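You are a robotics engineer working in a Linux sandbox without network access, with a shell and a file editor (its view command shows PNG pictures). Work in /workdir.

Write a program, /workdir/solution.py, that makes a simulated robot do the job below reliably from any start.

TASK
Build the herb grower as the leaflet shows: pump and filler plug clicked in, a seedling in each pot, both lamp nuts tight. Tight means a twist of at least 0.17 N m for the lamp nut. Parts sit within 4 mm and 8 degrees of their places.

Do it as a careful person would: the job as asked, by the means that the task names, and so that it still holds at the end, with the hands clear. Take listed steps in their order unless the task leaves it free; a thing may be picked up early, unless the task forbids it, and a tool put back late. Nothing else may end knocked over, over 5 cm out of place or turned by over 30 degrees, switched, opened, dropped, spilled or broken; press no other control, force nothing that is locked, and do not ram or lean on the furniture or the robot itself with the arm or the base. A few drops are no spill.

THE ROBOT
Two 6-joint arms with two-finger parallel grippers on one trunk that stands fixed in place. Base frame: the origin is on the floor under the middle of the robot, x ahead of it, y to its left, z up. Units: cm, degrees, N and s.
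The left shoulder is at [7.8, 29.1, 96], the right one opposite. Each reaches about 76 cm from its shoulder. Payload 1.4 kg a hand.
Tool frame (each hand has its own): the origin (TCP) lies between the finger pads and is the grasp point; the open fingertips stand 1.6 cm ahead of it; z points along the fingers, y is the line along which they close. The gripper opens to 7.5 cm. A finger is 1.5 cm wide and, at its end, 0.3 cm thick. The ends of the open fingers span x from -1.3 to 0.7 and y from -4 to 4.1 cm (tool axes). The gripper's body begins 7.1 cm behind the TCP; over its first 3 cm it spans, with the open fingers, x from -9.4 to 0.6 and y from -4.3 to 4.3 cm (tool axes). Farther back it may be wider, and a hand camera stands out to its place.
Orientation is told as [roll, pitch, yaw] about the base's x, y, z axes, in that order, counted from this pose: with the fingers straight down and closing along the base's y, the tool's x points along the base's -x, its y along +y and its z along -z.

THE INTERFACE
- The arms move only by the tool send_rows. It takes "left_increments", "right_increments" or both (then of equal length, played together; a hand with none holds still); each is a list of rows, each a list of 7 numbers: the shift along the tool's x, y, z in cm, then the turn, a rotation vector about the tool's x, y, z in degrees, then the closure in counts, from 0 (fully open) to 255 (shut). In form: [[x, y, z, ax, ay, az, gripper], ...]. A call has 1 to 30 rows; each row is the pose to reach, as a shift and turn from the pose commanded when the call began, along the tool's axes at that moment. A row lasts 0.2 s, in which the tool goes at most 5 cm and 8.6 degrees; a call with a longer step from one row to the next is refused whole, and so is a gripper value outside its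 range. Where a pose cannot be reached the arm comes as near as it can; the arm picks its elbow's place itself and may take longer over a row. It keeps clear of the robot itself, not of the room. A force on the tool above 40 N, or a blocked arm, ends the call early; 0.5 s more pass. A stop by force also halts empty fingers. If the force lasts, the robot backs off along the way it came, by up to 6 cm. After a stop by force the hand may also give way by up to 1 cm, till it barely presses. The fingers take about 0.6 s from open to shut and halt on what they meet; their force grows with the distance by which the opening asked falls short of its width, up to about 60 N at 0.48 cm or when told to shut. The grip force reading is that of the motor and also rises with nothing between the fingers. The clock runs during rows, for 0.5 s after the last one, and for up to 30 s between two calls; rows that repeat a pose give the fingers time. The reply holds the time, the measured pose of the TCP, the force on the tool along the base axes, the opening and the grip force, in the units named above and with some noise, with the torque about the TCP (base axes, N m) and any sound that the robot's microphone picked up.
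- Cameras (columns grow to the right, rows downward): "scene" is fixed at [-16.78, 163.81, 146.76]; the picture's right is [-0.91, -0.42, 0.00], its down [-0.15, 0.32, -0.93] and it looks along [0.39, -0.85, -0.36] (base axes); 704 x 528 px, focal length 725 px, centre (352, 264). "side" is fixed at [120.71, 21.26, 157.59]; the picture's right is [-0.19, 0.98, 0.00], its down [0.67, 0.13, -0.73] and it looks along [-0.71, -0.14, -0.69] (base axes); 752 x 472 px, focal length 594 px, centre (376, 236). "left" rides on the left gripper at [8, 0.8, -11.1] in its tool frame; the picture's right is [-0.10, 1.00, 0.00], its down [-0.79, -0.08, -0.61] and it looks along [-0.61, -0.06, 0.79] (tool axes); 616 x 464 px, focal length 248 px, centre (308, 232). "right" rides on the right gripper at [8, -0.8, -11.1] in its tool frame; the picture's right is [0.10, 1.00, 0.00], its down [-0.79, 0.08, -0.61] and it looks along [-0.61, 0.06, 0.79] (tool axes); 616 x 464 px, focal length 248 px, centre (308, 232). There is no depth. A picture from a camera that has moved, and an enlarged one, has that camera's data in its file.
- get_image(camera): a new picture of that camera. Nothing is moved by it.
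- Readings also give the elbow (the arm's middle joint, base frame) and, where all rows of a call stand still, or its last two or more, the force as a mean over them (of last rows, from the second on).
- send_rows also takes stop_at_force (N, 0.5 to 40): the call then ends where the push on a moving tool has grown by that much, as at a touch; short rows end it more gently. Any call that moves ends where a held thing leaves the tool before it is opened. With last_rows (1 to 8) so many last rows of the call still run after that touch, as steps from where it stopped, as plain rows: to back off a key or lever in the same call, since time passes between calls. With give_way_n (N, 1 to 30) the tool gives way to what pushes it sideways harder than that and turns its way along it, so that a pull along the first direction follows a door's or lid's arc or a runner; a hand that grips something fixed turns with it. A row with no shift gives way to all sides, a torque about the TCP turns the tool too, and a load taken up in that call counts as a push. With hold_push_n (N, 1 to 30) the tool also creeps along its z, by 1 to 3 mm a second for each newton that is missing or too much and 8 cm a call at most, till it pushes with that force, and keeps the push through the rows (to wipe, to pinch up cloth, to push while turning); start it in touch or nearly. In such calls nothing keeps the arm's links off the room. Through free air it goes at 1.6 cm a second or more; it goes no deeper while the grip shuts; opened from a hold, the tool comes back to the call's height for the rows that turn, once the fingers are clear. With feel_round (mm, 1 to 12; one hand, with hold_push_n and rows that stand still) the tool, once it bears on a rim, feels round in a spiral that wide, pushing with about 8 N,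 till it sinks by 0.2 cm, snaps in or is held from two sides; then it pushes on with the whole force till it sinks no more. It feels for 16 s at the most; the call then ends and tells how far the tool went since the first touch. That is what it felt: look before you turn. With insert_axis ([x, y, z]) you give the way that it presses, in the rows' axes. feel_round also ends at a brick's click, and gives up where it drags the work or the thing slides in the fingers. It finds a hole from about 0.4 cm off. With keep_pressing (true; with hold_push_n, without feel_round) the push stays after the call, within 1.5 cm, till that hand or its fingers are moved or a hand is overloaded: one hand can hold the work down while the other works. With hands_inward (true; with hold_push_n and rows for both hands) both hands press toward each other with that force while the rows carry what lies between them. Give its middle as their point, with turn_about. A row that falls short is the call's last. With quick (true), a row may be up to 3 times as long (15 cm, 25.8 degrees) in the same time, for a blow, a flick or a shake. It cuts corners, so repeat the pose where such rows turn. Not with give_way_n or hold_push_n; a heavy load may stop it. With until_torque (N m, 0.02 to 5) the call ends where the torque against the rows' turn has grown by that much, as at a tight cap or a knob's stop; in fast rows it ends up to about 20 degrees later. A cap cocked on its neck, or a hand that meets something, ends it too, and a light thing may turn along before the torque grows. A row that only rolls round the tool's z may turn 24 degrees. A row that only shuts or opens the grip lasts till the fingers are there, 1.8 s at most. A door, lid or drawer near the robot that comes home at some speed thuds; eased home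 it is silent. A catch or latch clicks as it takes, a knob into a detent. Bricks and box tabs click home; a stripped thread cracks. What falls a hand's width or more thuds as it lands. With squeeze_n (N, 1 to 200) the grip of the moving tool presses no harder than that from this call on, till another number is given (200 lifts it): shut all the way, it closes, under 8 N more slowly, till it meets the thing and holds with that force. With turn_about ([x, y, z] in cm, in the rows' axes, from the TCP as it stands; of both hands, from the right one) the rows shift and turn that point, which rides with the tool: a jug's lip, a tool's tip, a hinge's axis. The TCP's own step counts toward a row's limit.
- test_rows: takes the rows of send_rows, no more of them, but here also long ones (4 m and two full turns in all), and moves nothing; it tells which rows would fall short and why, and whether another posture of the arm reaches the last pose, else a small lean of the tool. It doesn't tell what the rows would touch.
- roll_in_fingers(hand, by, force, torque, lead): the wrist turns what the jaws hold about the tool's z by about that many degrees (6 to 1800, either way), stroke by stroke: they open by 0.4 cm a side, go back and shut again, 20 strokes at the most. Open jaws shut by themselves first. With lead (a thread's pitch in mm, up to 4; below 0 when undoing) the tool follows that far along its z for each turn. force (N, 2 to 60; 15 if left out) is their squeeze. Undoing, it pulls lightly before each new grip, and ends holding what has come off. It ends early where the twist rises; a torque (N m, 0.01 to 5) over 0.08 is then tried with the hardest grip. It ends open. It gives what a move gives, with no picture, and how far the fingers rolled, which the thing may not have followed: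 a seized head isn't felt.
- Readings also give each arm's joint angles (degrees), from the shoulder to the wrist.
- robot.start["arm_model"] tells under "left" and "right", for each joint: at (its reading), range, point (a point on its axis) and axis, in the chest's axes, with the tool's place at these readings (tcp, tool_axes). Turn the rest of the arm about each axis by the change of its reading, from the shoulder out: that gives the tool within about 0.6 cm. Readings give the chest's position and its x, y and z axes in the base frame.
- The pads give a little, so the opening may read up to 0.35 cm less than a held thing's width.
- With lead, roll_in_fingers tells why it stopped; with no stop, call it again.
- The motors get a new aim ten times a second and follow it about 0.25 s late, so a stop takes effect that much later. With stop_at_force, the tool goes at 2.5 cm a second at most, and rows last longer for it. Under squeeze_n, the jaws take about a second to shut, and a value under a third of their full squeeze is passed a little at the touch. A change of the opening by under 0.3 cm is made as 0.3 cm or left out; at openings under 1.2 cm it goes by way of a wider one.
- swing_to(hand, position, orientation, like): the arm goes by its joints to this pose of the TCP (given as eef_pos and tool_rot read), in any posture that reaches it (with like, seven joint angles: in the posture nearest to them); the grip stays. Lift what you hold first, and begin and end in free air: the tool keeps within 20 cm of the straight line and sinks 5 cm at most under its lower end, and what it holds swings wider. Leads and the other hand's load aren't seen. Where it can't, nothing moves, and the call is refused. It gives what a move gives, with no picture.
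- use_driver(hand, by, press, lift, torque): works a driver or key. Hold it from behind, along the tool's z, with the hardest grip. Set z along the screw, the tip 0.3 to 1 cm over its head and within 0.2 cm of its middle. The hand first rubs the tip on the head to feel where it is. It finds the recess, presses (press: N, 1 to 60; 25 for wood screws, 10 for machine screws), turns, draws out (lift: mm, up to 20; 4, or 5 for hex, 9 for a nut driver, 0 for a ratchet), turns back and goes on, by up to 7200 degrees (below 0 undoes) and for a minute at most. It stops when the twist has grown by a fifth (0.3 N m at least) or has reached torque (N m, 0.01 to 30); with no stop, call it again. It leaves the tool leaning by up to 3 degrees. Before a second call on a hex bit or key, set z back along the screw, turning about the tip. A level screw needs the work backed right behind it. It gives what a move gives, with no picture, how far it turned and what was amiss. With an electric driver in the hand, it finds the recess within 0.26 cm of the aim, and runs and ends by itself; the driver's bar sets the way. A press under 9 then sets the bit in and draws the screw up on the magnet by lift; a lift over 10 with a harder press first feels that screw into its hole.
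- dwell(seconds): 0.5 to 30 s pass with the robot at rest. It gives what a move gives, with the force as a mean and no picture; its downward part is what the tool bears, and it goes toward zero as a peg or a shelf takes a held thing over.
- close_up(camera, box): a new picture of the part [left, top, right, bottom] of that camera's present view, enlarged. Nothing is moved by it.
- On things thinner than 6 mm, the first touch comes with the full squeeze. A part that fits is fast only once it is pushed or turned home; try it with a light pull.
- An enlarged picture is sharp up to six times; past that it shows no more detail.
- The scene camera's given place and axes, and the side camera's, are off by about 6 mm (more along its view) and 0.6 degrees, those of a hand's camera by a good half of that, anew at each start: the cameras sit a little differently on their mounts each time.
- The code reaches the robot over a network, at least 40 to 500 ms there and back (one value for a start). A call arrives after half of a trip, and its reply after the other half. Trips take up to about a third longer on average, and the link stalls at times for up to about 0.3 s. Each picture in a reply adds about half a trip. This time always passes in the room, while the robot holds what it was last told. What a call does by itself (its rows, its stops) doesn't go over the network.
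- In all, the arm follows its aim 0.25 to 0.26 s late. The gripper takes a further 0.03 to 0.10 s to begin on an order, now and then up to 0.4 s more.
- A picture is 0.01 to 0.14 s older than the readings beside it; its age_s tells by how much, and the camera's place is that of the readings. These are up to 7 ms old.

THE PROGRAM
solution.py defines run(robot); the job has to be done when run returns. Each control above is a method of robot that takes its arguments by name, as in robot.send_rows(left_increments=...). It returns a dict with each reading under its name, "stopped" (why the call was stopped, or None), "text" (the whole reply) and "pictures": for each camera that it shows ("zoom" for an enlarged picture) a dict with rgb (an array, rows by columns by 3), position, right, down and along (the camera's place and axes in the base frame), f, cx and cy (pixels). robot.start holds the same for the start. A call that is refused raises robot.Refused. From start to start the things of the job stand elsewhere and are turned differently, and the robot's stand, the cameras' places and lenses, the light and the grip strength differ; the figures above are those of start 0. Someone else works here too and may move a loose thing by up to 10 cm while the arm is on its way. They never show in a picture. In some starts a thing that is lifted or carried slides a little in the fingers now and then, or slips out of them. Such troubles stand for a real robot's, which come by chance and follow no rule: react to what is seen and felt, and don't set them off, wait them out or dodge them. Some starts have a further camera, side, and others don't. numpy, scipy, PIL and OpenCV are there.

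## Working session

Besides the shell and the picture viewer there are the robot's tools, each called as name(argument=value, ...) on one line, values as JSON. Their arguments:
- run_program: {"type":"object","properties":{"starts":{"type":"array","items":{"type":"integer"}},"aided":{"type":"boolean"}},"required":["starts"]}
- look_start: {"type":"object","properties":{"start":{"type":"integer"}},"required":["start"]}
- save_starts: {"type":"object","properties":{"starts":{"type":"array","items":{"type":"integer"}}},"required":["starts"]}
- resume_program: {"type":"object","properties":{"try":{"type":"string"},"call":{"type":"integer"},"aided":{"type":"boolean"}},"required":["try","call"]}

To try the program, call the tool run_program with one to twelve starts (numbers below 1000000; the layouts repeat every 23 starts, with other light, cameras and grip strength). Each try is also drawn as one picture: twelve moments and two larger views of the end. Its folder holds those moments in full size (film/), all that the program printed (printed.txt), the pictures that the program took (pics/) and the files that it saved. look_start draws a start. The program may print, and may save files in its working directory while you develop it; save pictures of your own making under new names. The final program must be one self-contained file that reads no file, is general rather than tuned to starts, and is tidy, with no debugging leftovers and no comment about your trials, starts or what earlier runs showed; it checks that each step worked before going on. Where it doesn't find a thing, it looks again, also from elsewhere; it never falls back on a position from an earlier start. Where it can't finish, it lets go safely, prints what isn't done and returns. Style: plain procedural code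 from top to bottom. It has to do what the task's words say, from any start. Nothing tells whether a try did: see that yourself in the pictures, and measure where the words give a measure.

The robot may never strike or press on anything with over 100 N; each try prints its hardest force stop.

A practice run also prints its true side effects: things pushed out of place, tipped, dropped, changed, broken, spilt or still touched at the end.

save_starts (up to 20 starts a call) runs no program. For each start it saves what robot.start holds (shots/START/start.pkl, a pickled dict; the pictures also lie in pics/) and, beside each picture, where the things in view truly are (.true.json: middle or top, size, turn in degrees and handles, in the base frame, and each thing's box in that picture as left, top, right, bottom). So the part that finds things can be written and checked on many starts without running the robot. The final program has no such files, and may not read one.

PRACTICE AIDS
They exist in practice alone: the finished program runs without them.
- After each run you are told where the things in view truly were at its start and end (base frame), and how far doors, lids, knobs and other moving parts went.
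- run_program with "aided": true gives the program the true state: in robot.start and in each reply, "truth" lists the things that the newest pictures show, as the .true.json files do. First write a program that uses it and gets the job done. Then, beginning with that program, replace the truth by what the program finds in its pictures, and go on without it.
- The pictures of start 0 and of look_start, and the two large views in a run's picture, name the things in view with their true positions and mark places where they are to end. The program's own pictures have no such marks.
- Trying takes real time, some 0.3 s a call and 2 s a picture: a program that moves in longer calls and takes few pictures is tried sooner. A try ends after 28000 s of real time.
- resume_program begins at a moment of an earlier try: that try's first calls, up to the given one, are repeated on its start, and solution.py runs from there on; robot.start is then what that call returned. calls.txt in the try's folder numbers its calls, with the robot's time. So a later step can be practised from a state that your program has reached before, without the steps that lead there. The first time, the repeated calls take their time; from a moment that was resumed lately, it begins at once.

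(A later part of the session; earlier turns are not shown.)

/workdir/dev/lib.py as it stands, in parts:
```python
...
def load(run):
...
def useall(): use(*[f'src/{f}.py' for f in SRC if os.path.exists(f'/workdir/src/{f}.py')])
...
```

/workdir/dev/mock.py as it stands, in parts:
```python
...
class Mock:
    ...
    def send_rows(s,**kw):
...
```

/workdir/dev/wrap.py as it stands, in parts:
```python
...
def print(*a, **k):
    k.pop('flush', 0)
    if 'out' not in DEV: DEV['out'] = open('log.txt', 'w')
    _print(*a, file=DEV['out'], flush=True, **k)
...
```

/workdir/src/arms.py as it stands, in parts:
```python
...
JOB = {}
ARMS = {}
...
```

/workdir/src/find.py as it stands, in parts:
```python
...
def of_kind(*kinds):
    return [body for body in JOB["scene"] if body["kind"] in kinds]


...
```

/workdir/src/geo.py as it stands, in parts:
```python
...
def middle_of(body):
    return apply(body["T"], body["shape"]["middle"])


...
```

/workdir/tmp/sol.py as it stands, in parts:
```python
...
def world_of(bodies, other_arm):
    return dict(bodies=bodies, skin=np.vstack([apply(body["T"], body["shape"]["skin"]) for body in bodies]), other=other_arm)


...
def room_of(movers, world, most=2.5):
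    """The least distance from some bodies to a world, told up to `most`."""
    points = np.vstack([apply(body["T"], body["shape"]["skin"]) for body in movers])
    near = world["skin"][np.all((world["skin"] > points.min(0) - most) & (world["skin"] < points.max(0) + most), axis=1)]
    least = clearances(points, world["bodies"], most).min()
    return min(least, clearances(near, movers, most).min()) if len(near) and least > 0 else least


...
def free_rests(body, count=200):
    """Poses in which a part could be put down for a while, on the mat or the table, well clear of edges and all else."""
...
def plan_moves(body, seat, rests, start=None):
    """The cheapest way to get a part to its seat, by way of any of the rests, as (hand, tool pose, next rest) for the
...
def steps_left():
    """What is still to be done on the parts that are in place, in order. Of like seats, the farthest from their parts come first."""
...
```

```bash
cd /workdir && grep -l "deck doesn't" runs/048_*/log.txt; grep -vE "^Trouble|home|WATCH|fingers|kept|^      [lr] " runs/048_start15/log.txt | awk '/take deck/{p=1} /take plug/{exit} p' | cut -c1-190 | head -70;  grep -vE "^Trouble|home|WATCH|fingers|kept|^      [lr] " runs/048_start13/log.txt | awk '/no way was/{p=1} /take bar/{exit} p' | grep -E "take|looked|plan|TROU" | cut -c1-190; grep -A20 "found $" runs/048_start13/log.txt | grep post
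```

```text
runs/048_start15/log.txt
[196 342s] take deck left 24.98 [64.51 34.41 76.43] tilt 0 tool [ 0.48 -0.13 -0.87] rest False
[199 351s]   refit deck n573 m0.88 w0.81 err [-0.02 -0.03  0.02] tilt 0.1/0 |
[207 364s] resync (1.1842554635932763, 2.043980171482121)
[210 365s]   slip? held 0.75 best 0.74 (0.25266645377142943, 0.37782846913711404)
[210 365s]   refit deck n1158 m0.91 w0.93 err [-0.04  0.04 -0.13] tilt 2.9/3 | tank n532 m0.68 w0.79 err [ 0.03 -0.24  0.04] tilt 0.1/0 |
[214 370s]   slip? held 0.87 best 0.00 (0.1976398835284693, 0.08555862949798193)
[214 370s]   refit deck n1346 m0.92 w0.89 err [ 0.08  0.   -0.07] tilt 0.8/1 | tank n718 m0.46 w0.58 err [ 0.03 -0.37  0.07] tilt 0.1/0 |
[216 376s]  peck [-0.  0.] touch [-0.11 -0.   -0.12] landed [ 0.27 -0.16 -0.32] [-0.2 -1.   4.3]
[218 380s]  peck [0.09 0.01] touch [ 0.02 -0.01 -0.26] landed [ 0.41 -0.24 -0.31] [-3.8  2.   2.8]
[220 385s]  peck [-0.03 -0.06] touch [-0.01 -0.02 -0.19] landed [ 0.42 -0.28 -0.28] [ 0.  -0.8  4.9]
[222 389s]  peck [-0.1  0.1] touch [-0.15  0.05 -0.2 ] landed [-0.03 -0.37 -0.71] [-3.7  0.8  1.5]
[224 393s]  pressed 7 [ 0.09 -0.12  0.19 -0.38 -0.24 -0.14] [-4.2  2.  -1.4] True
[228 396s]   refit deck n1276 m0.94 w0.94 err [ 0.07  0.09 -0.11] tilt 0.8/1 | tank n485 m0.63 w0.71 err [-0.02 -0.16  0.08] tilt 0.1/0 |
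[228 396s] seat deck [-0.56  0.01 -0.03] [ 0.02  0.7  -0.64]
[230 400s]   refit deck n2032 m0.78 w0.54 err [ 0.05  0.16 -0.1 ] tilt 0.7/1 | tank n758 m0.57 w0.72 err [-0.01  0.01  0.03] tilt 0.1/0 |
[230 400s] seat deck [-0.65  0.04  0.03] [ 0.09  0.68 -0.42]
[232 403s]   refit deck n2651 m0.77 w0.55 err [ 0.06  0.18 -0.1 ] tilt 0.7/1 | tank n896 m0.73 w0.90 err [0.05 0.   0.03] tilt 0.1/0 |
[232 403s] seat deck [-0.63  0.09  0.04] [ 0.09  0.6  -0.21]
[232 403s] TROUBLE the deck doesn't sit on its seat
[234 403s]   refit tank n1449 m0.33 w0.25 err [ 0.08 -0.1   0.03] tilt 0.1/0 |
[239 410s] grower 1022 [52.13  7.4 ] 1017 [52.13  7.38] 554 [53.5   7.19] 550 [52.08  6.35] 524 [52.27  7.4 ] 503 [52.58  5.59] 494 [56.18  4.22] 494 [55.45  7.71] 486 [50.42  7.56] 485 [55.
[239 410s]   refit tank n2611 m0.36 w0.41 err [ 0.11 -0.11  0.01] tilt 0.1/0 |
      [51.94  6.67 81.82] 4 deck 0 g163.2 s0.98 m0.95| deck 0 g163.2 s0.98 m0.95| deck 179 g162.9 s0.97 m0.52|
[247 453s] looked 4 missing [] deck err [ 0.04 -0.03 -0.08] tilt 0.8/1
[247 453s] take deck left 23.24 [51.94  6.67 81.82] tilt 0 tool [ 0.   -0.01 -1.  ] rest False
[250 481s]   refit deck n621 m0.94 w0.95 err [ 0.1   0.01 -0.04] tilt 0.9/1 |
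[259 491s]   slip? held 0.88 best 0.00 (0.0, 1.7075472925031877e-06)
[259 491s]   refit deck n987 m0.94 w0.91 err [ 0.08  0.03 -0.  ] tilt 0.8/1 | tank n733 m0.63 w0.79 err [ 0.34  0.01 -0.02] tilt 0.1/0 |
[263 496s]   slip? held 0.86 best 0.00 (0.07965980806942818, 0.20970197190963327)
[263 496s]   refit deck n716 m0.91 w0.89 err [ 0.02 -0.05  0.03] tilt 0.7/1 | tank n330 m0.46 w0.38 err [ 0.52 -0.12 -0.08] tilt 0.1/0 |
[265 502s]  peck [0. 0.] touch [0.13 0.08 0.07] landed [ 0.3  -0.05 -0.61] [0.  1.8 1.5]
[267 505s]  pressed 7 [ 0.05 -0.05  0.   -0.31 -0.3   0.08] [-3.   3.3 -1. ] True
[271 508s]   refit deck n1304 m0.96 w0.91 err [0.03 0.   0.01] tilt 0.2/0 | tank n666 m0.87 w0.84 err [ 0.   -0.04 -0.07] tilt 0.1/0 |
[271 508s] seat deck [0.06 0.83 0.05] [-0.04 -0.06 -0.03]
[273 512s]   refit deck n1888 m0.37 w0.27 err [-0.34  0.01 -0.02] tilt 1.1/0 | tank n975 m0.73 w0.71 err [-0.02 -0.08 -0.06] tilt 0.1/0 |
[273 512s] seat deck [0.02 0.48 0.  ] [ 0.97 -0.12  0.09]
[275 516s]   refit deck n2478 m0.96 w0.94 err [-0.08  0.01  0.  ] tilt 0.2/0 | tank n1392 m0.88 w0.90 err [-0.08 -0.06 -0.05] tilt 0.1/0 |
[275 516s] seat deck [0.04 0.81 0.02] [-0.1  -0.05  0.02]
[275 516s] TROUBLE the deck doesn't sit on its seat
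[277 516s]   refit tank n1436 m0.43 w0.24 err [ 0.09 -0.09 -0.05] tilt 0.1/0 |
      [62.81  8.49 75.44] 4 deck 0 g-16.5 s-0.30 m0.07|
      [62.81  8.49 75.44] 4 deck 0 g-16.5 s-0.30 m0.07|
      [62.81  8.5  75.44] 4 deck 0 g-16.6 s-0.30 m0.08|
      [52.82  7.45 81.68] 4 deck 0 g195.9 s0.99 m0.93| deck 0 g195.8 s0.98 m0.93| deck 172 g191.6 s0.94 m0.41|
[285 528s] looked 4 missing [] deck err [ 0.02  0.05 -0.02] tilt 0.2/0
[285 528s] take deck left 23.23 [52.82  7.45 81.68] tilt 0 tool [ 0.06  0.06 -1.  ] rest False
[288 547s]   refit deck n519 m0.93 w0.93 err [ 0.07 -0.    0.01] tilt 0.2/0 |
[296 558s] resync (1.0564391523201382, 1.3792833518548648)
[299 559s]   slip? held 0.90 best 0.00 (0.0, 0.0)
[299 559s]   refit deck n932 m0.93 w0.87 err [ 0.02  0.06 -0.02] tilt 1.3/2 | tank n692 m0.65 w0.71 err [ 0.29  0.03 -0.07] tilt 0.1/0 |
[303 564s]   slip? held 0.86 best 0.00 (0.10314736188604061, 0.22695239811764548)
[303 564s]   refit deck n1083 m0.91 w0.87 err [0.13 0.05 0.06] tilt 0.6/1 | tank n489 m0.63 w0.69 err [ 0.14 -0.06 -0.1 ] tilt 0.1/0 |
[305 570s]  peck [0. 0.] touch [-0.01  0.07 -0.25] landed [-0.02  0.03 -0.62] [-4.4  2.4  1.7]
[307 574s]  pressed 7 [ 0.07  0.    0.01 -0.25 -0.11  0.1 ] [-3.8  2.3 -0.8] True
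[311 577s]   refit deck n1246 m0.96 w0.92 err [ 0.04 -0.03 -0.01] tilt 0.2/0 | tank n434 m0.85 w0.87 err [ 0.1  -0.02 -0.07] tilt 0.1/0 |
[311 577s] seat deck [0.01 0.04 0.02] [ 0.08 -0.05 -0.04]
[313 577s]   refit tank n523 m0.72 w0.79 err [ 0.11 -0.01 -0.03] tilt 0.1/0 |
[416 604s] TROUBLE no way was found to get the post to its seat
[426 632s] looked 4 missing [] post err [ 0.01  0.   -0.03] tilt 90.0/90
   plan post 60.3 123 
   plan post 43.8 92 
[426 632s] take post right 43.82 [ 60.56 -23.93  76.36] tilt 90 tool [ 0.42 -0.   -0.91] rest [41.89 -0.01 75.56]
[445 675s] take post left 25.32 [42.3   8.49 75.55] tilt 89 tool [-0.01 -0.08 -1.  ] rest False
   plan post 44.3 36 
[472 715s] take post right 44.27 [ 60.61 -17.5   76.37] tilt 90 tool [ 0.42 -0.   -0.91] rest [ 42.61 -39.65  74.66]
[490 751s] take post right 26.28 [ 50.25 -35.41  74.66] tilt 89 tool [ 0.    0.01 -1.  ] rest False
   post m0.79 w0.69 1 err [-0.04  0.07 -0.04] tilt 90.0/90 
   post m0.70 w0.67 1 err [-0.04  0.02 -0.04] tilt 90.0/90
```

```bash
cd /workdir && grep -vE "^Trouble|home|WATCH|fingers|kept|^      [lr] |turned|twist|slip" runs/048_start21/log.txt | awk '/take nut/{p=1} p' | cut -c1-190 | head -110
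```

```text
[559 941s] take nut left 21.66 [35.14 20.91 75.39] tilt 0 tool [ 0.32  0.55 -0.77] rest False
[562 953s]   refit nut n242 m0.86 w0.65 err [-3.11 27.28  0.79] tilt 0.4/0 |
[571 966s]   refit nut n182 m0.97 w0.95 err [ 8.52 63.7  22.67] tilt 0.1/0 | post n84 m0.98 w0.84 err [ 0.06  0.12 -0.21] tilt 0.1/0 |
[576 974s]   refit nut n172 m0.93 w0.81 err [ 8.45 64.65 20.18] tilt 1.0/0 | post n73 m0.95 w0.47 err [ 0.02 -0.04 -0.17] tilt 0.0/0 |
[579 977s]   refit nut n177 m0.96 w0.85 err [ 8.62 63.81 20.45] tilt 0.4/0 | post n74 m0.97 w0.63 err [ 0.02 -0.09 -0.17] tilt 0.0/0 |
[581 982s]  peck [-0.49 -0.08] touch [-0.41 -0.08 -0.15] landed [-0.28 -0.25 -0.11] [4.6 2.1 3.7]
[583 986s]  peck [ 0. -0.] touch [ 0.07  0.04 -0.14] landed [-0.09  0.12 -0.17] [-6.5 -1.8  0. ]
[585 990s]  peck [-0.05  0.08] touch [-0.04  0.05 -0.14] landed [-0.08  0.08 -0.17] [-0.9 -0.1  2.8]
[587 994s]  peck [ 0.07 -0.  ] touch [ 0.08  0.08 -0.13] landed [ 0.11  0.1  -0.16] [0.2 0.2 3.3]
[589 998s]  peck [-0.05 -0.14] touch [-0.11 -0.14 -0.12] landed [-0.06 -0.13 -0.13] [ 0.2 -0.9  3.3]
[592 1001s]   refit nut n177 m0.97 w0.96 err [ 8.59 63.77 20.45] tilt 0.2/0 | post n74 m0.96 w0.63 err [ 0.05  0.08 -0.21] tilt 0.0/0 |
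[594 1006s]  peck [-0.49 -0.08] touch [-0.31 -0.21 -0.12] landed [-0.4  -0.08 -0.1 ] [4.4 1.2 5.3]
[596 1010s]  peck [-0.  0.] touch [ 0.04  0.14 -0.1 ] landed [ 0.    0.19 -0.14] [1.  0.1 4.2]
[598 1014s]  peck [ 0.1  -0.21] touch [ 0.08 -0.1  -0.08] landed [-0.03 -0.23 -0.09] [ 0.2 -0.1  2.4]
[600 1018s]  peck [-0.13  0.06] touch [-0.2  -0.14 -0.03] landed [-0.14 -0.04 -0.11] [-2.  -1.4  2.2]
[602 1022s]  peck [0.09 0.16] touch [ 0.08  0.27 -0.11] landed [ 0.08  0.16 -0.11] [-2.7 -1.3  0.4]
[605 1024s]   refit nut n176 m0.93 w0.82 err [ 8.5  63.97 20.29] tilt 0.3/0 | post n71 m0.97 w0.49 err [ 0.07  0.07 -0.2 ] tilt 0.0/0 |
[607 1030s]  peck [-0.49 -0.08] touch [-0.36  0.05 -0.09] landed [-0.33 -0.1  -0.08] [0.2 0.2 3.3]
[609 1034s]  peck [ 0. -0.] touch [-0.03 -0.06 -0.07] landed [ 0.09 -0.01 -0.08] [1.7 0.4 4.5]
[611 1038s]  peck [-0.11  0.32] touch [-0.01  0.35 -0.07] landed [-0.05  0.33 -0.11] [-0.3 -0.1  3. ]
[613 1042s]  peck [ 0.17 -0.13] touch [ 0.   -0.21 -0.08] landed [ 0.03  0.01 -0.02] [4.7 2.1 5.1]
[615 1046s]  peck [-0.14 -0.14] touch [ 0.03 -0.22 -0.08] landed [-0.02 -0.1  -0.08] [-0.2 -0.4  3.1]
[618 1048s]   refit nut n177 m0.93 w0.85 err [ 8.54 63.98 20.25] tilt 0.2/0 | post n70 m0.94 w0.47 err [ 0.08 -0.02 -0.19] tilt 0.1/0 |
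[620 1053s]  peck [-0.49 -0.08] touch [-0.36  0.02 -0.11] landed [-0.36 -0.   -0.13] [-0.8 -0.6  2.5]
[622 1057s]  peck [0. 0.] touch [-0.1  -0.03 -0.13] landed [-0.    0.1  -0.13] [-2.7  0.   2.7]
[624 1061s]  peck [ 0.11 -0.41] touch [ 0.12 -0.38 -0.11] landed [ 0.12 -0.42 -0.15] [-4.1 -1.4  1.6]
[626 1065s]  peck [-0.19  0.23] touch [-0.17  0.34 -0.08] landed [-0.05  0.23 -0.09] [2.2 0.4 4.5]
[628 1069s]  peck [0.18 0.09] touch [ 0.31  0.03 -0.13] landed [ 0.21 -0.1  -0.16] [-4.1  0.1  2.2]
[631 1072s]   refit nut n183 m0.96 w0.84 err [ 8.56 63.71 20.31] tilt 0.7/0 | post n70 m0.89 w0.45 err [ 0.1  -0.03 -0.19] tilt 0.1/0 |
[633 1077s]  peck [-0.49 -0.08] touch [-0.39  0.   -0.11] landed [-0.36  0.05 -0.13] [2.7 0.5 4. ]
[635 1081s]  peck [-0. -0.] touch [-0.1   0.08 -0.11] landed [-0.    0.08 -0.11] [3.7 3.  3.5]
[637 1085s]  peck [-0.09  0.49] touch [-0.06  0.53 -0.1 ] landed [ 0.    0.54 -0.1 ] [2.  1.5 3.6]
[639 1089s]  peck [ 0.21 -0.33] touch [ 0.26 -0.31 -0.13] landed [ 0.27 -0.31 -0.09] [3.5 1.  4.5]
[641 1093s]  peck [-0.22 -0.01] touch [-0.22 -0.17 -0.16] landed [-0.17 -0.28 -0.15] [ 1.  -0.4  3.2]
[641 1093s] TROUBLE the nut doesn't go into its seat
[645 1096s]   refit tank n273 m0.76 w0.77 err [ 0.16 -0.18 -0.11] tilt 0.1/0 |
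[648 1101s]   refit nut n179 m0.93 w0.51 err [ 8.66 63.66 21.89] tilt 1.3/0 | post n84 m0.95 w0.83 err [ 0.14  0.12 -0.16] tilt 0.1/0 |
[653 1108s]   refit nut n181 m0.93 w0.90 err [ 8.6  64.24 20.3 ] tilt 0.6/0 | post n71 m0.88 w0.44 err [ 0.19  0.19 -0.22] tilt 0.1/0 |
[655 1112s]  peck [-0.5  -0.04] touch [-0.46 -0.04 -0.11] landed [-0.44  0.02 -0.11] [-3.4 -1.1  0.5]
[657 1116s]  peck [ 0. -0.] touch [ 0.07 -0.06 -0.1 ] landed [ 0.01 -0.04 -0.13] [-4.2 -2.   0.6]
[659 1121s]  peck [-0.04  0.09] touch [-0.06  0.01 -0.09] landed [-0.08  0.06 -0.08] [3.8 1.1 4.9]
[661 1125s]  peck [ 0.07 -0.01] touch [ 0.12  0.06 -0.04] landed [ 0.14  0.03 -0.11] [2.2 0.8 4.6]
[663 1129s]  peck [-0.06 -0.13] touch [-0.06 -0.18 -0.1 ] landed [-0.07 -0.11 -0.08] [4.6 1.4 3.8]
[666 1131s]   refit nut n183 m0.94 w0.91 err [ 8.71 64.01 20.24] tilt 0.1/0 | post n71 m0.88 w0.44 err [ 0.06 -0.02 -0.19] tilt 0.1/0 |
[668 1136s]  peck [-0.5  -0.04] touch [-0.4  -0.   -0.14] landed [-0.34 -0.08 -0.11] [3.6 1.8 4.8]
[670 1140s]  peck [-0.  0.] touch [-0.07  0.05 -0.07] landed [ 0.05 -0.01 -0.1 ] [2.3 0.4 3.4]
[672 1144s]  peck [ 0.08 -0.22] touch [ 0.21 -0.21  0.16] landed [ 0.25 -0.24 -0.16] [0.7 0.7 3.1]
[674 1148s]  peck [-0.12  0.07] touch [-0.14  0.03 -0.13] landed [-0.09 -0.01 -0.13] [3.4 1.3 3.6]
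[676 1152s]  peck [0.1  0.16] touch [ 0.14  0.23 -0.15] landed [ 0.14  0.24 -0.13] [2.2 1.1 4.4]
[679 1155s]   refit nut n182 m0.93 w0.91 err [ 8.48 63.88 20.37] tilt 0.5/0 | post n70 m0.86 w0.44 err [ 0.19  0.15 -0.21] tilt 0.1/0 |
[681 1160s]  peck [-0.5  -0.04] touch [-0.26 -0.07 -0.08] landed [-0.34 -0.04 -0.14] [-3.5 -2.3  1.3]
[683 1164s]  peck [-0. -0.] touch [-0.04  0.22 -0.08] landed [ 0.08  0.15 -0.11] [1.  0.5 3.5]
[685 1168s]  peck [-0.09  0.33] touch [ 0.03  0.27 -0.1 ] landed [-0.13  0.27 -0.14] [-1.3  0.6  2.3]
[687 1172s]  peck [ 0.16 -0.15] touch [ 0.   -0.12 -0.07] landed [ 0.16 -0.06 -0.1 ] [2.2 0.1 4.8]
[689 1176s]  peck [-0.15 -0.13] touch [-0.12 -0.2  -0.1 ] landed [-0.09 -0.23 -0.09] [2.  1.6 2.6]
[692 1178s]   refit nut n176 m0.91 w0.91 err [ 8.79 63.94 20.38] tilt 0.3/0 | post n70 m0.93 w0.48 err [ 0.15  0.09 -0.19] tilt 0.2/0 |
[694 1183s]  peck [-0.5  -0.04] touch [-0.46 -0.02 -0.13] landed [-0.35 -0.05 -0.13] [1.5 1.  2.4]
[696 1187s]  peck [0. 0.] touch [ 0.14  0.08 -0.13] landed [ 0.06  0.07 -0.14] [1.9 0.4 4.1]
[698 1191s]  peck [ 0.07 -0.42] touch [-0.05 -0.4  -0.13] landed [ 0.04 -0.3  -0.15] [ 1.5 -0.1  3.4]
[700 1195s]  peck [-0.17  0.24] touch [-0.14  0.23 -0.15] landed [-0.15  0.27 -0.14] [2.1 1.1 4.9]
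[702 1199s]  peck [0.19 0.08] touch [ 0.16  0.16 -0.14] landed [ 0.08  0.05 -0.11] [0.6 0.2 2.3]
[705 1202s]   refit nut n182 m0.95 w0.93 err [ 8.64 63.94 20.44] tilt 0.1/0 | post n70 m0.94 w0.47 err [ 0.16  0.05 -0.2 ] tilt 0.2/0 |
[707 1207s]  peck [-0.5  -0.04] touch [-0.38 -0.17 -0.17] landed [-0.18 -0.16 -0.16] [4.8 3.4 4.9]
[709 1211s]  peck [-0. -0.] touch [ 0.02  0.05 -0.17] landed [ 0.17  0.06 -0.2 ] [-2.1 -0.3  2.2]
[711 1215s]  peck [-0.05  0.49] touch [ 0.01  0.46 -0.21] landed [-0.13  0.51 -0.45] [5.6 1.9 4.3]
[712 1217s]  pressed 6 [ 0.03  0.08  0.11  0.02 -0.12  0.02] [-2.9 -1.6 -1.8] True
[713 1221s] started 125 [ 0.29 -0.66 -0.14] [-3.5 -5.2  0.2] [-0.02 -0.11  0.08]
[718 1224s]   refit nut n291 m0.92 w0.93 err [ 8.75 63.79 19.94] tilt 0.6/0 | tank n16 m0.12 w0.47 err [ 0.2  -0.12 -0.11] tilt 0.2/0 |
[718 1224s] seat nut [-0.08 -0.04 -0.07] [0.46 0.3  0.02]
[718 1224s] arc left 465 325 [ 0.77  0.   -0.64]
[722 1231s]   refit nut n236 m0.97 w0.98 err [ 8.72 63.96 19.99] tilt 0.2/0 |
[722 1231s] nut height [-0.04 -0.01  0.58] centre [47.12 57.76 94.11]
[736 1269s]   refit nut n216 m0.91 w0.92 err [ 8.74 63.87 19.79] tilt 0.2/0 |
[736 1269s] nut height [-0.03 -0.    0.38] centre [47.14 57.67 93.91]
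[750 1308s]   refit nut n215 m0.92 w0.90 err [ 8.73 63.88 19.6 ] tilt 0.2/0 |
[750 1308s] nut height [-0.03 -0.    0.19] centre [47.13 57.68 93.72]
[764 1346s]   refit nut n217 m0.97 w0.95 err [ 8.75 63.8  19.41] tilt 0.2/0 |
[764 1346s] nut height [-0.    0.06  0.03] centre [47.15 57.6  93.52]
[784 1370s]   refit tank n158 m0.91 w0.83 err [ 0.07  0.02 -0.21] tilt 0.2/0 |
[784 1370s] take nut left 21.29 [38.42 -6.2  74.5 ] tilt 0 tool [ 0.64 -0.04 -0.77] rest False
[787 1380s]   refit nut n242 m0.78 w0.54 err [ 0.17  0.05 -0.1 ] tilt 0.2/0 |
[798 1395s]   refit nut n199 m0.96 w0.90 err [ 0.23  0.27 -0.27] tilt 0.2/0 | post n99 m0.96 w0.85 err [ 0.21  0.25 -0.25] tilt 0.2/0 |
[803 1403s]   refit nut n183 m0.95 w0.95 err [ 0.33 -0.   -0.16] tilt 0.2/0 | post n110 m0.95 w0.80 err [ 0.17 -0.01 -0.16] tilt 0.2/0 |
[805 1408s]  peck [0.13 0.48] touch [0.15 0.48 0.2 ] landed [0.4  0.54 0.01] [-0.5  0.1  1.5]
[807 1412s]  peck [-0.  0.] touch [0.03 0.02 0.21] landed [-0.05  0.07 -0.3 ] [ 1.1 -0.7  2.2]
[808 1415s]  pressed 6 [ 0.02 -0.01  0.05  0.11  0.01  0.17] [-0.6  0.7 -0.2] True
[809 1417s] started 60 [-0.11 -0.1  -0.03] [ 1.8 -0.7  3.3] [0.18 0.01 0.05]
[814 1420s]   refit nut n317 m0.93 w0.88 err [ 0.09  0.03 -0.23] tilt 0.4/0 | tank n36 m0.46 w0.81 err [ 0.1 -0.1 -0.2] tilt 0.1/0 |
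[814 1420s] seat nut [ 0.   -0.    0.02] [ 0.44 -0.03  0.04]
[814 1420s] arc left 435 280 [ 0.42  0.   -0.91]
[818 1427s]   refit nut n265 m0.90 w0.86 err [ 0.15  0.06 -0.23] tilt 0.1/0 |
[818 1427s] nut height [ 0.   -0.01  0.62] centre [47.15 27.36 94.05]
[832 1466s]   refit nut n268 m0.91 w0.78 err [ 0.1  -0.03 -0.22] tilt 0.1/0 |
[832 1466s] nut height [-0.03 -0.01  0.39] centre [47.1  27.27 93.84]
[846 1507s]   refit nut n269 m0.91 w0.83 err [ 0.07 -0.07 -0.13] tilt 0.1/0 |
[846 1507s] nut height [-0.06 -0.02  0.17] centre [47.07 27.23 93.62]
[876 1559s]   refit tank n318 m0.76 w0.75 err [ 0.11 -0.1  -0.14] tilt 0.2/0 |
[878 1565s] END 0
FINAL plug [0.  0.  8.7] 0 | pot [5.1 0.  5.3] 0 | pot [-5.2  0.   5.3] 0 | pot [10.6  0.1  5.3] 0 | pot [-10.7   0.2   5.3] 0 | tank [0. 0. 3.] 0 | bar [ 0.1  0.  18.2] 0 | nut [15.2  0.  1
```

```bash
cd /workdir && cat > dev/t34.py <<'E'
from lib import *
useall()
def say(*a): print(*a)
def truly(*a): return ''
J,A=pickle.load(open(sys.argv[1],'rb')); JOB.update(J); ARMS.update(A)
kind,host,seat,put=steps_left()[0]; seat=host['T']@seat; print(kind,seat[:3,3])
for b in [b for b in of_kind(kind) if 'seat' not in b]:
    print(kind,middle_of(b),b['T'][:3,2],b['square'],[(o['kind'],round(float(room_of([b],world_of([o],[]),9)),1)) for o in JOB['scene'] if o is not b and room_of([b],world_of([o],[]),9)<8])
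    for i in range(int(sys.argv[2])):
        t=time.time(); p=plan_moves(b,seat,free_rests(b) if i else []); print('  plan',p and (p[0],p[1][:3,2],p[3]),time.time()-t)
E
OMP_NUM_THREADS=1 python dev/t34.py runs/048_start13/state_414.pkl 4 | cut -c1-200
```

```text
post [51.83 27.53 77.27]
post [ 60.56 -23.93  76.36] [ 1. -0. -0.] True [('table', 1.7), ('mat', 0.8), ('rack', 3.8), ('stick', 0.0), ('stick', -0.0), ('post', 5.1)]
  plan None 0.009149312973022461
   plan post 43.0 71 
      r 0 [ 51.99 -23.93  76.36] tilt 90 th 119 c3.3 [ 7. 60. 65. 26. -3. -6.] 
      r 53 [40.53  6.21 75.56] tilt 90 th 119 c4.4 [50. 69. 47. 40. 18. 34.] 
      l 53 [40.53  6.21 75.56] tilt 90 th 55 c2.7 [  5.  44. 112.  29. -35.  82.] 
      l 1 [51.83 27.53 77.27] tilt 0 th 55 c8.6 [ -4.   9. 127. -11.   4.   3.]
  plan ('right', array([ 0.5 , -0.  , -0.87]), np.float64(43.049114071203306)) 1.1576859951019287
   plan post 52.0 79 
      r 0 [ 51.99 -23.93  76.36] tilt 90 th 135 c5.3 [  8.  40. 111. -16.  -6.  -6.] 
      r 131 [41.29 21.97 75.56] tilt 90 th 135 c11.4 [53. 85. 22. 33. 21. 23.] 
      l 131 [41.29 21.97 75.56] tilt 90 th 55 c2.7 [ 26.  58.  82.  60. -29.  53.] 
      l 1 [51.83 27.53 77.27] tilt 0 th 55 c8.6 [ -4.   9. 127. -11.   4.   3.]
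  plan ('right', array([ 0.71, -0.  , -0.71]), np.float64(51.97242744776868)) 1.1659598350524902
   plan post 46.2 90 
      r 0 [ 51.99 -23.93  76.36] tilt 90 th 115 c3.3 [ 7. 65. 52. 38. -3. -6.] 
      r 46 [42.93 -3.07 75.56] tilt 90 th 115 c4.5 [43. 58. 67. 38. 19. 46.] 
      l 46 [42.93 -3.07 75.56] tilt 90 th 85 c3.9 [-21.  40. 102.  35.  -5. 113.] 
      l 1 [51.83 27.53 77.27] tilt 0 th 85 c10.5 [ -5.  22. 150. -77.   5.   1.]
  plan ('right', array([ 0.42, -0.  , -0.91]), np.float64(46.189349631615656)) 1.163465976715088
post [ 60.56 -17.48  76.36] [ 1. -0. -0.] True [('table', 1.7), ('board', 5.3), ('mat', 0.8), ('rack', 3.8), ('stick', 0.0), ('stick', 0.0), ('bar', 5.0), ('nut', 2.1), ('post', 5.1)]
  plan None 0.009823799133300781
  plan None 1.5097825527191162
   plan post 44.1 62 
      r 0 [ 51.99 -17.47  76.36] tilt 90 th 115 c3.5 [ 13.  70.  43.  43.  -6. -12.] 
      r 88 [41.03 -8.07 75.56] tilt 90 th 115 c2.8 [40. 48. 86. 29. 19. 48.] 
      l 88 [41.03 -8.07 75.56] tilt 90 th 65 c4.7 [-21.  40. 112.  18. -23. 114.] 
      l 1 [51.83 27.53 77.27] tilt 0 th 65 c9.1 [ -5.   9. 137. -31.   4.   2.]
  plan ('right', array([ 0.42, -0.  , -0.91]), np.float64(44.081976108270034)) 1.222743272781372
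  plan None 1.2587502002716064
```

```bash
cd /workdir && cp -r src tmp/src_bak5 && ls runs/048_start3/pics | wc -l; cat > solution.py <<'E'
def run(robot):
    def g(rows, c, sq=None):
        kw = dict(squeeze_n=sq) if sq else {}
        return robot.send_rows(right_increments=[[*r, 0, 0, 0, c] for r in rows], **kw)
    def f(r): return '%.2f/%.1f%s' % (r['right_grip_width'], r['right_grip_force'], ' !' + r['stopped'][:90] if r['stopped'] else '')
    Z = [[0, 0, 0]]
    for i in range(24):
        out = [f(g(Z, 146, 200)), f(g(Z, 158, 1)), f(g(Z, 158, 1))]
        c = 158 if i % 2 else 255
        out.append(f(g(Z, c, 1)))
        out.append(f(g([[0, 0, 0.02 * (-1) ** k] for k in range(8)] + Z, c)))
        print(i, c, *out)
        g(Z, 100 + i % 10, 200)
E
```

```text
0ls: cannot access 'runs/048_start3/pics': No such file or directory
```

resume_program(try="048_start20", call=296)

```text
start 20: the program ran to its end; ended at 670 s after 144 calls; force stops 0; side effects: hg plug0 broken; picture: runs/049_start20/film.png
truly, at the start (base frame, cm): grower tank middle [52.0, 2.5, 77.9], turned -90.0 degrees; pot deck middle [64.5, 29.5, 76.4], turned -90.0 degrees; grow pot middle [47.1, 50.7, 76.1], turned -122.0 degrees; seedling plug middle [37.0, -36.3, 77.3], turned -39.0 degrees; grow pot middle [51.0, 36.6, 77.0], turned -116.0 degrees; seedling plug middle [52.5, -42.1, 77.3], turned -109.0 degrees; grow pot middle [47.6, 24.1, 77.0], turned 178.0 degrees; seedling plug middle [53.5, -19.5, 78.2], turned -54.0 degrees; grow pot middle [34.9, 13.4, 75.8], turned -91.0 degrees; seedling plug middle [58.6, -44.7, 77.3], turned 123.0 degrees; lamp post middle [60.6, -27.5, 76.4], turned -90.0 degrees; lamp post middle [60.6, -34.0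, 76.4], turned -90.0 degrees; lamp bar middle [66.8, -5.0, 75.7], turned -90.0 degrees; water pump middle [51.3, 43.1, 76.2], turned 17.0 degrees; filler plug middle [37.9, 32.5, 75.2], turned 101.0 degrees; lamp nut middle [41.2, -27.3, 75.5], turned 163.0 degrees
truly, at the end (base frame, cm): grower tank middle [52.0, 2.5, 77.9], turned -90.0 degrees; pot deck middle [52.0, 2.4, 81.7], turned -90.0 degrees; grow pot middle [52.1, 7.7, 80.2], turned 135.0 degrees; seedling plug middle [37.0, -36.6, 77.3], turned -38.0 degrees; grow pot middle [51.8, -2.7, 80.2], turned 161.0 degrees; seedling plug middle [52.5, -42.1, 77.3], turned -109.0 degrees; grow pot middle [51.9, -8.1, 80.2], turned 76.0 degrees; seedling plug middle [53.5, -19.5, 78.2], turned -54.0 degrees; grow pot middle [52.1, 13.1, 80.2], turned -41.0 degrees; seedling plug middle [58.6, -44.7, 77.3], turned 123.0 degrees; lamp post middle [60.6, -27.5, 76.4], turned -90.0 degrees; lamp post middle [60.6, -34.0, 76.4], turned -90.0 degrees; lamp bar middle [66.8, -5.0, 75.7], turned -90.0 degrees; water pump middle [52.0, 2.5, 77.9], turned 112.0 degrees; filler plug middle [52.0, 2.4, 83.6], turned -177.0 degrees; lamp nut middle [41.2, -27.3, 75.5], turned 163.0 degrees
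0 255 3.20/0.0 2.88/4.5 2.88/4.7 2.88/4.5 2.88/4.5
1 158 3.20/0.1 2.88/5.3 2.88/4.9 2.88/5.6 2.88/5.1
2 255 3.20/0.2 2.88/5.5 2.88/5.8 2.88/5.6 2.88/5.7
3 158 3.16/0.1 2.88/5.7 2.88/6.2 2.88/5.8 2.88/6.2
4 255 3.16/0.0 2.88/5.5 2.88/5.7 2.68/5.1 2.68/5.0
5 158 3.20/0.1 2.80/1.1 2.80/0.8 2.80/0.8 2.80/0.6
6 255 3.20/0.0 2.80/0.9 2.80/0.8 2.80/1.0 2.80/0.8
7 158 3.20/0.0 2.80/0.8 2.80/0.3 2.80/0.9 2.80/0.9
8 255 3.20/0.0 2.80/0.1 2.80/0.4 2.60/5.6 2.60/5.3
9 158 3.20/0.2 2.80/0.1 2.80/0.0 2.80/0.1 2.80/0.0
10 255 3.20/0.0 2.80/0.1 2.80/0.0 2.56/4.5 2.56/4.8
11 158 3.24/0.1 2.84/0.0 2.84/0.0 2.84/0.1 2.84/0.1
12 255 3.24/0.0 2.84/0.0 2.84/0.0 2.52/5.9 2.52/5.4
13 158 3.24/0.0 2.84/0.1 2.84/0.0 2.84/0.1 2.84/0.1
14 255 3.24/0.0 2.84/0.0 2.84/0.0 2.52/5.4 2.48/5.4
15 158 3.20/0.2 2.80/0.1 2.80/0.0 2.80/0.1 2.80/0.1
16 255 3.20/0.1 2.80/0.0 2.80/0.0 2.48/5.0 2.48/5.3
17 158 3.20/0.0 2.80/0.0 2.80/0.1 2.80/0.2 2.80/0.0
18 255 3.20/0.0 2.80/0.0 2.80/0.1 2.36/15.7 2.36/5.6
19 158 3.16/0.0 2.76/0.1 2.76/0.1 2.76/0.1 2.76/0.2
20 255 3.16/0.1 2.76/0.0 2.76/0.0 2.40/2.7 2.40/2.3
21 158 3.20/0.1 2.80/0.0 2.80/0.1 2.80/0.2 2.80/0.1
22 255 3.20/0.0 2.80/0.1 2.80/0.0 2.44/1.7 2.44/1.9
23 158 3.24/0.0 2.84/0.0 2.84/0.0 2.84/0.0 2.84/0.2
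```

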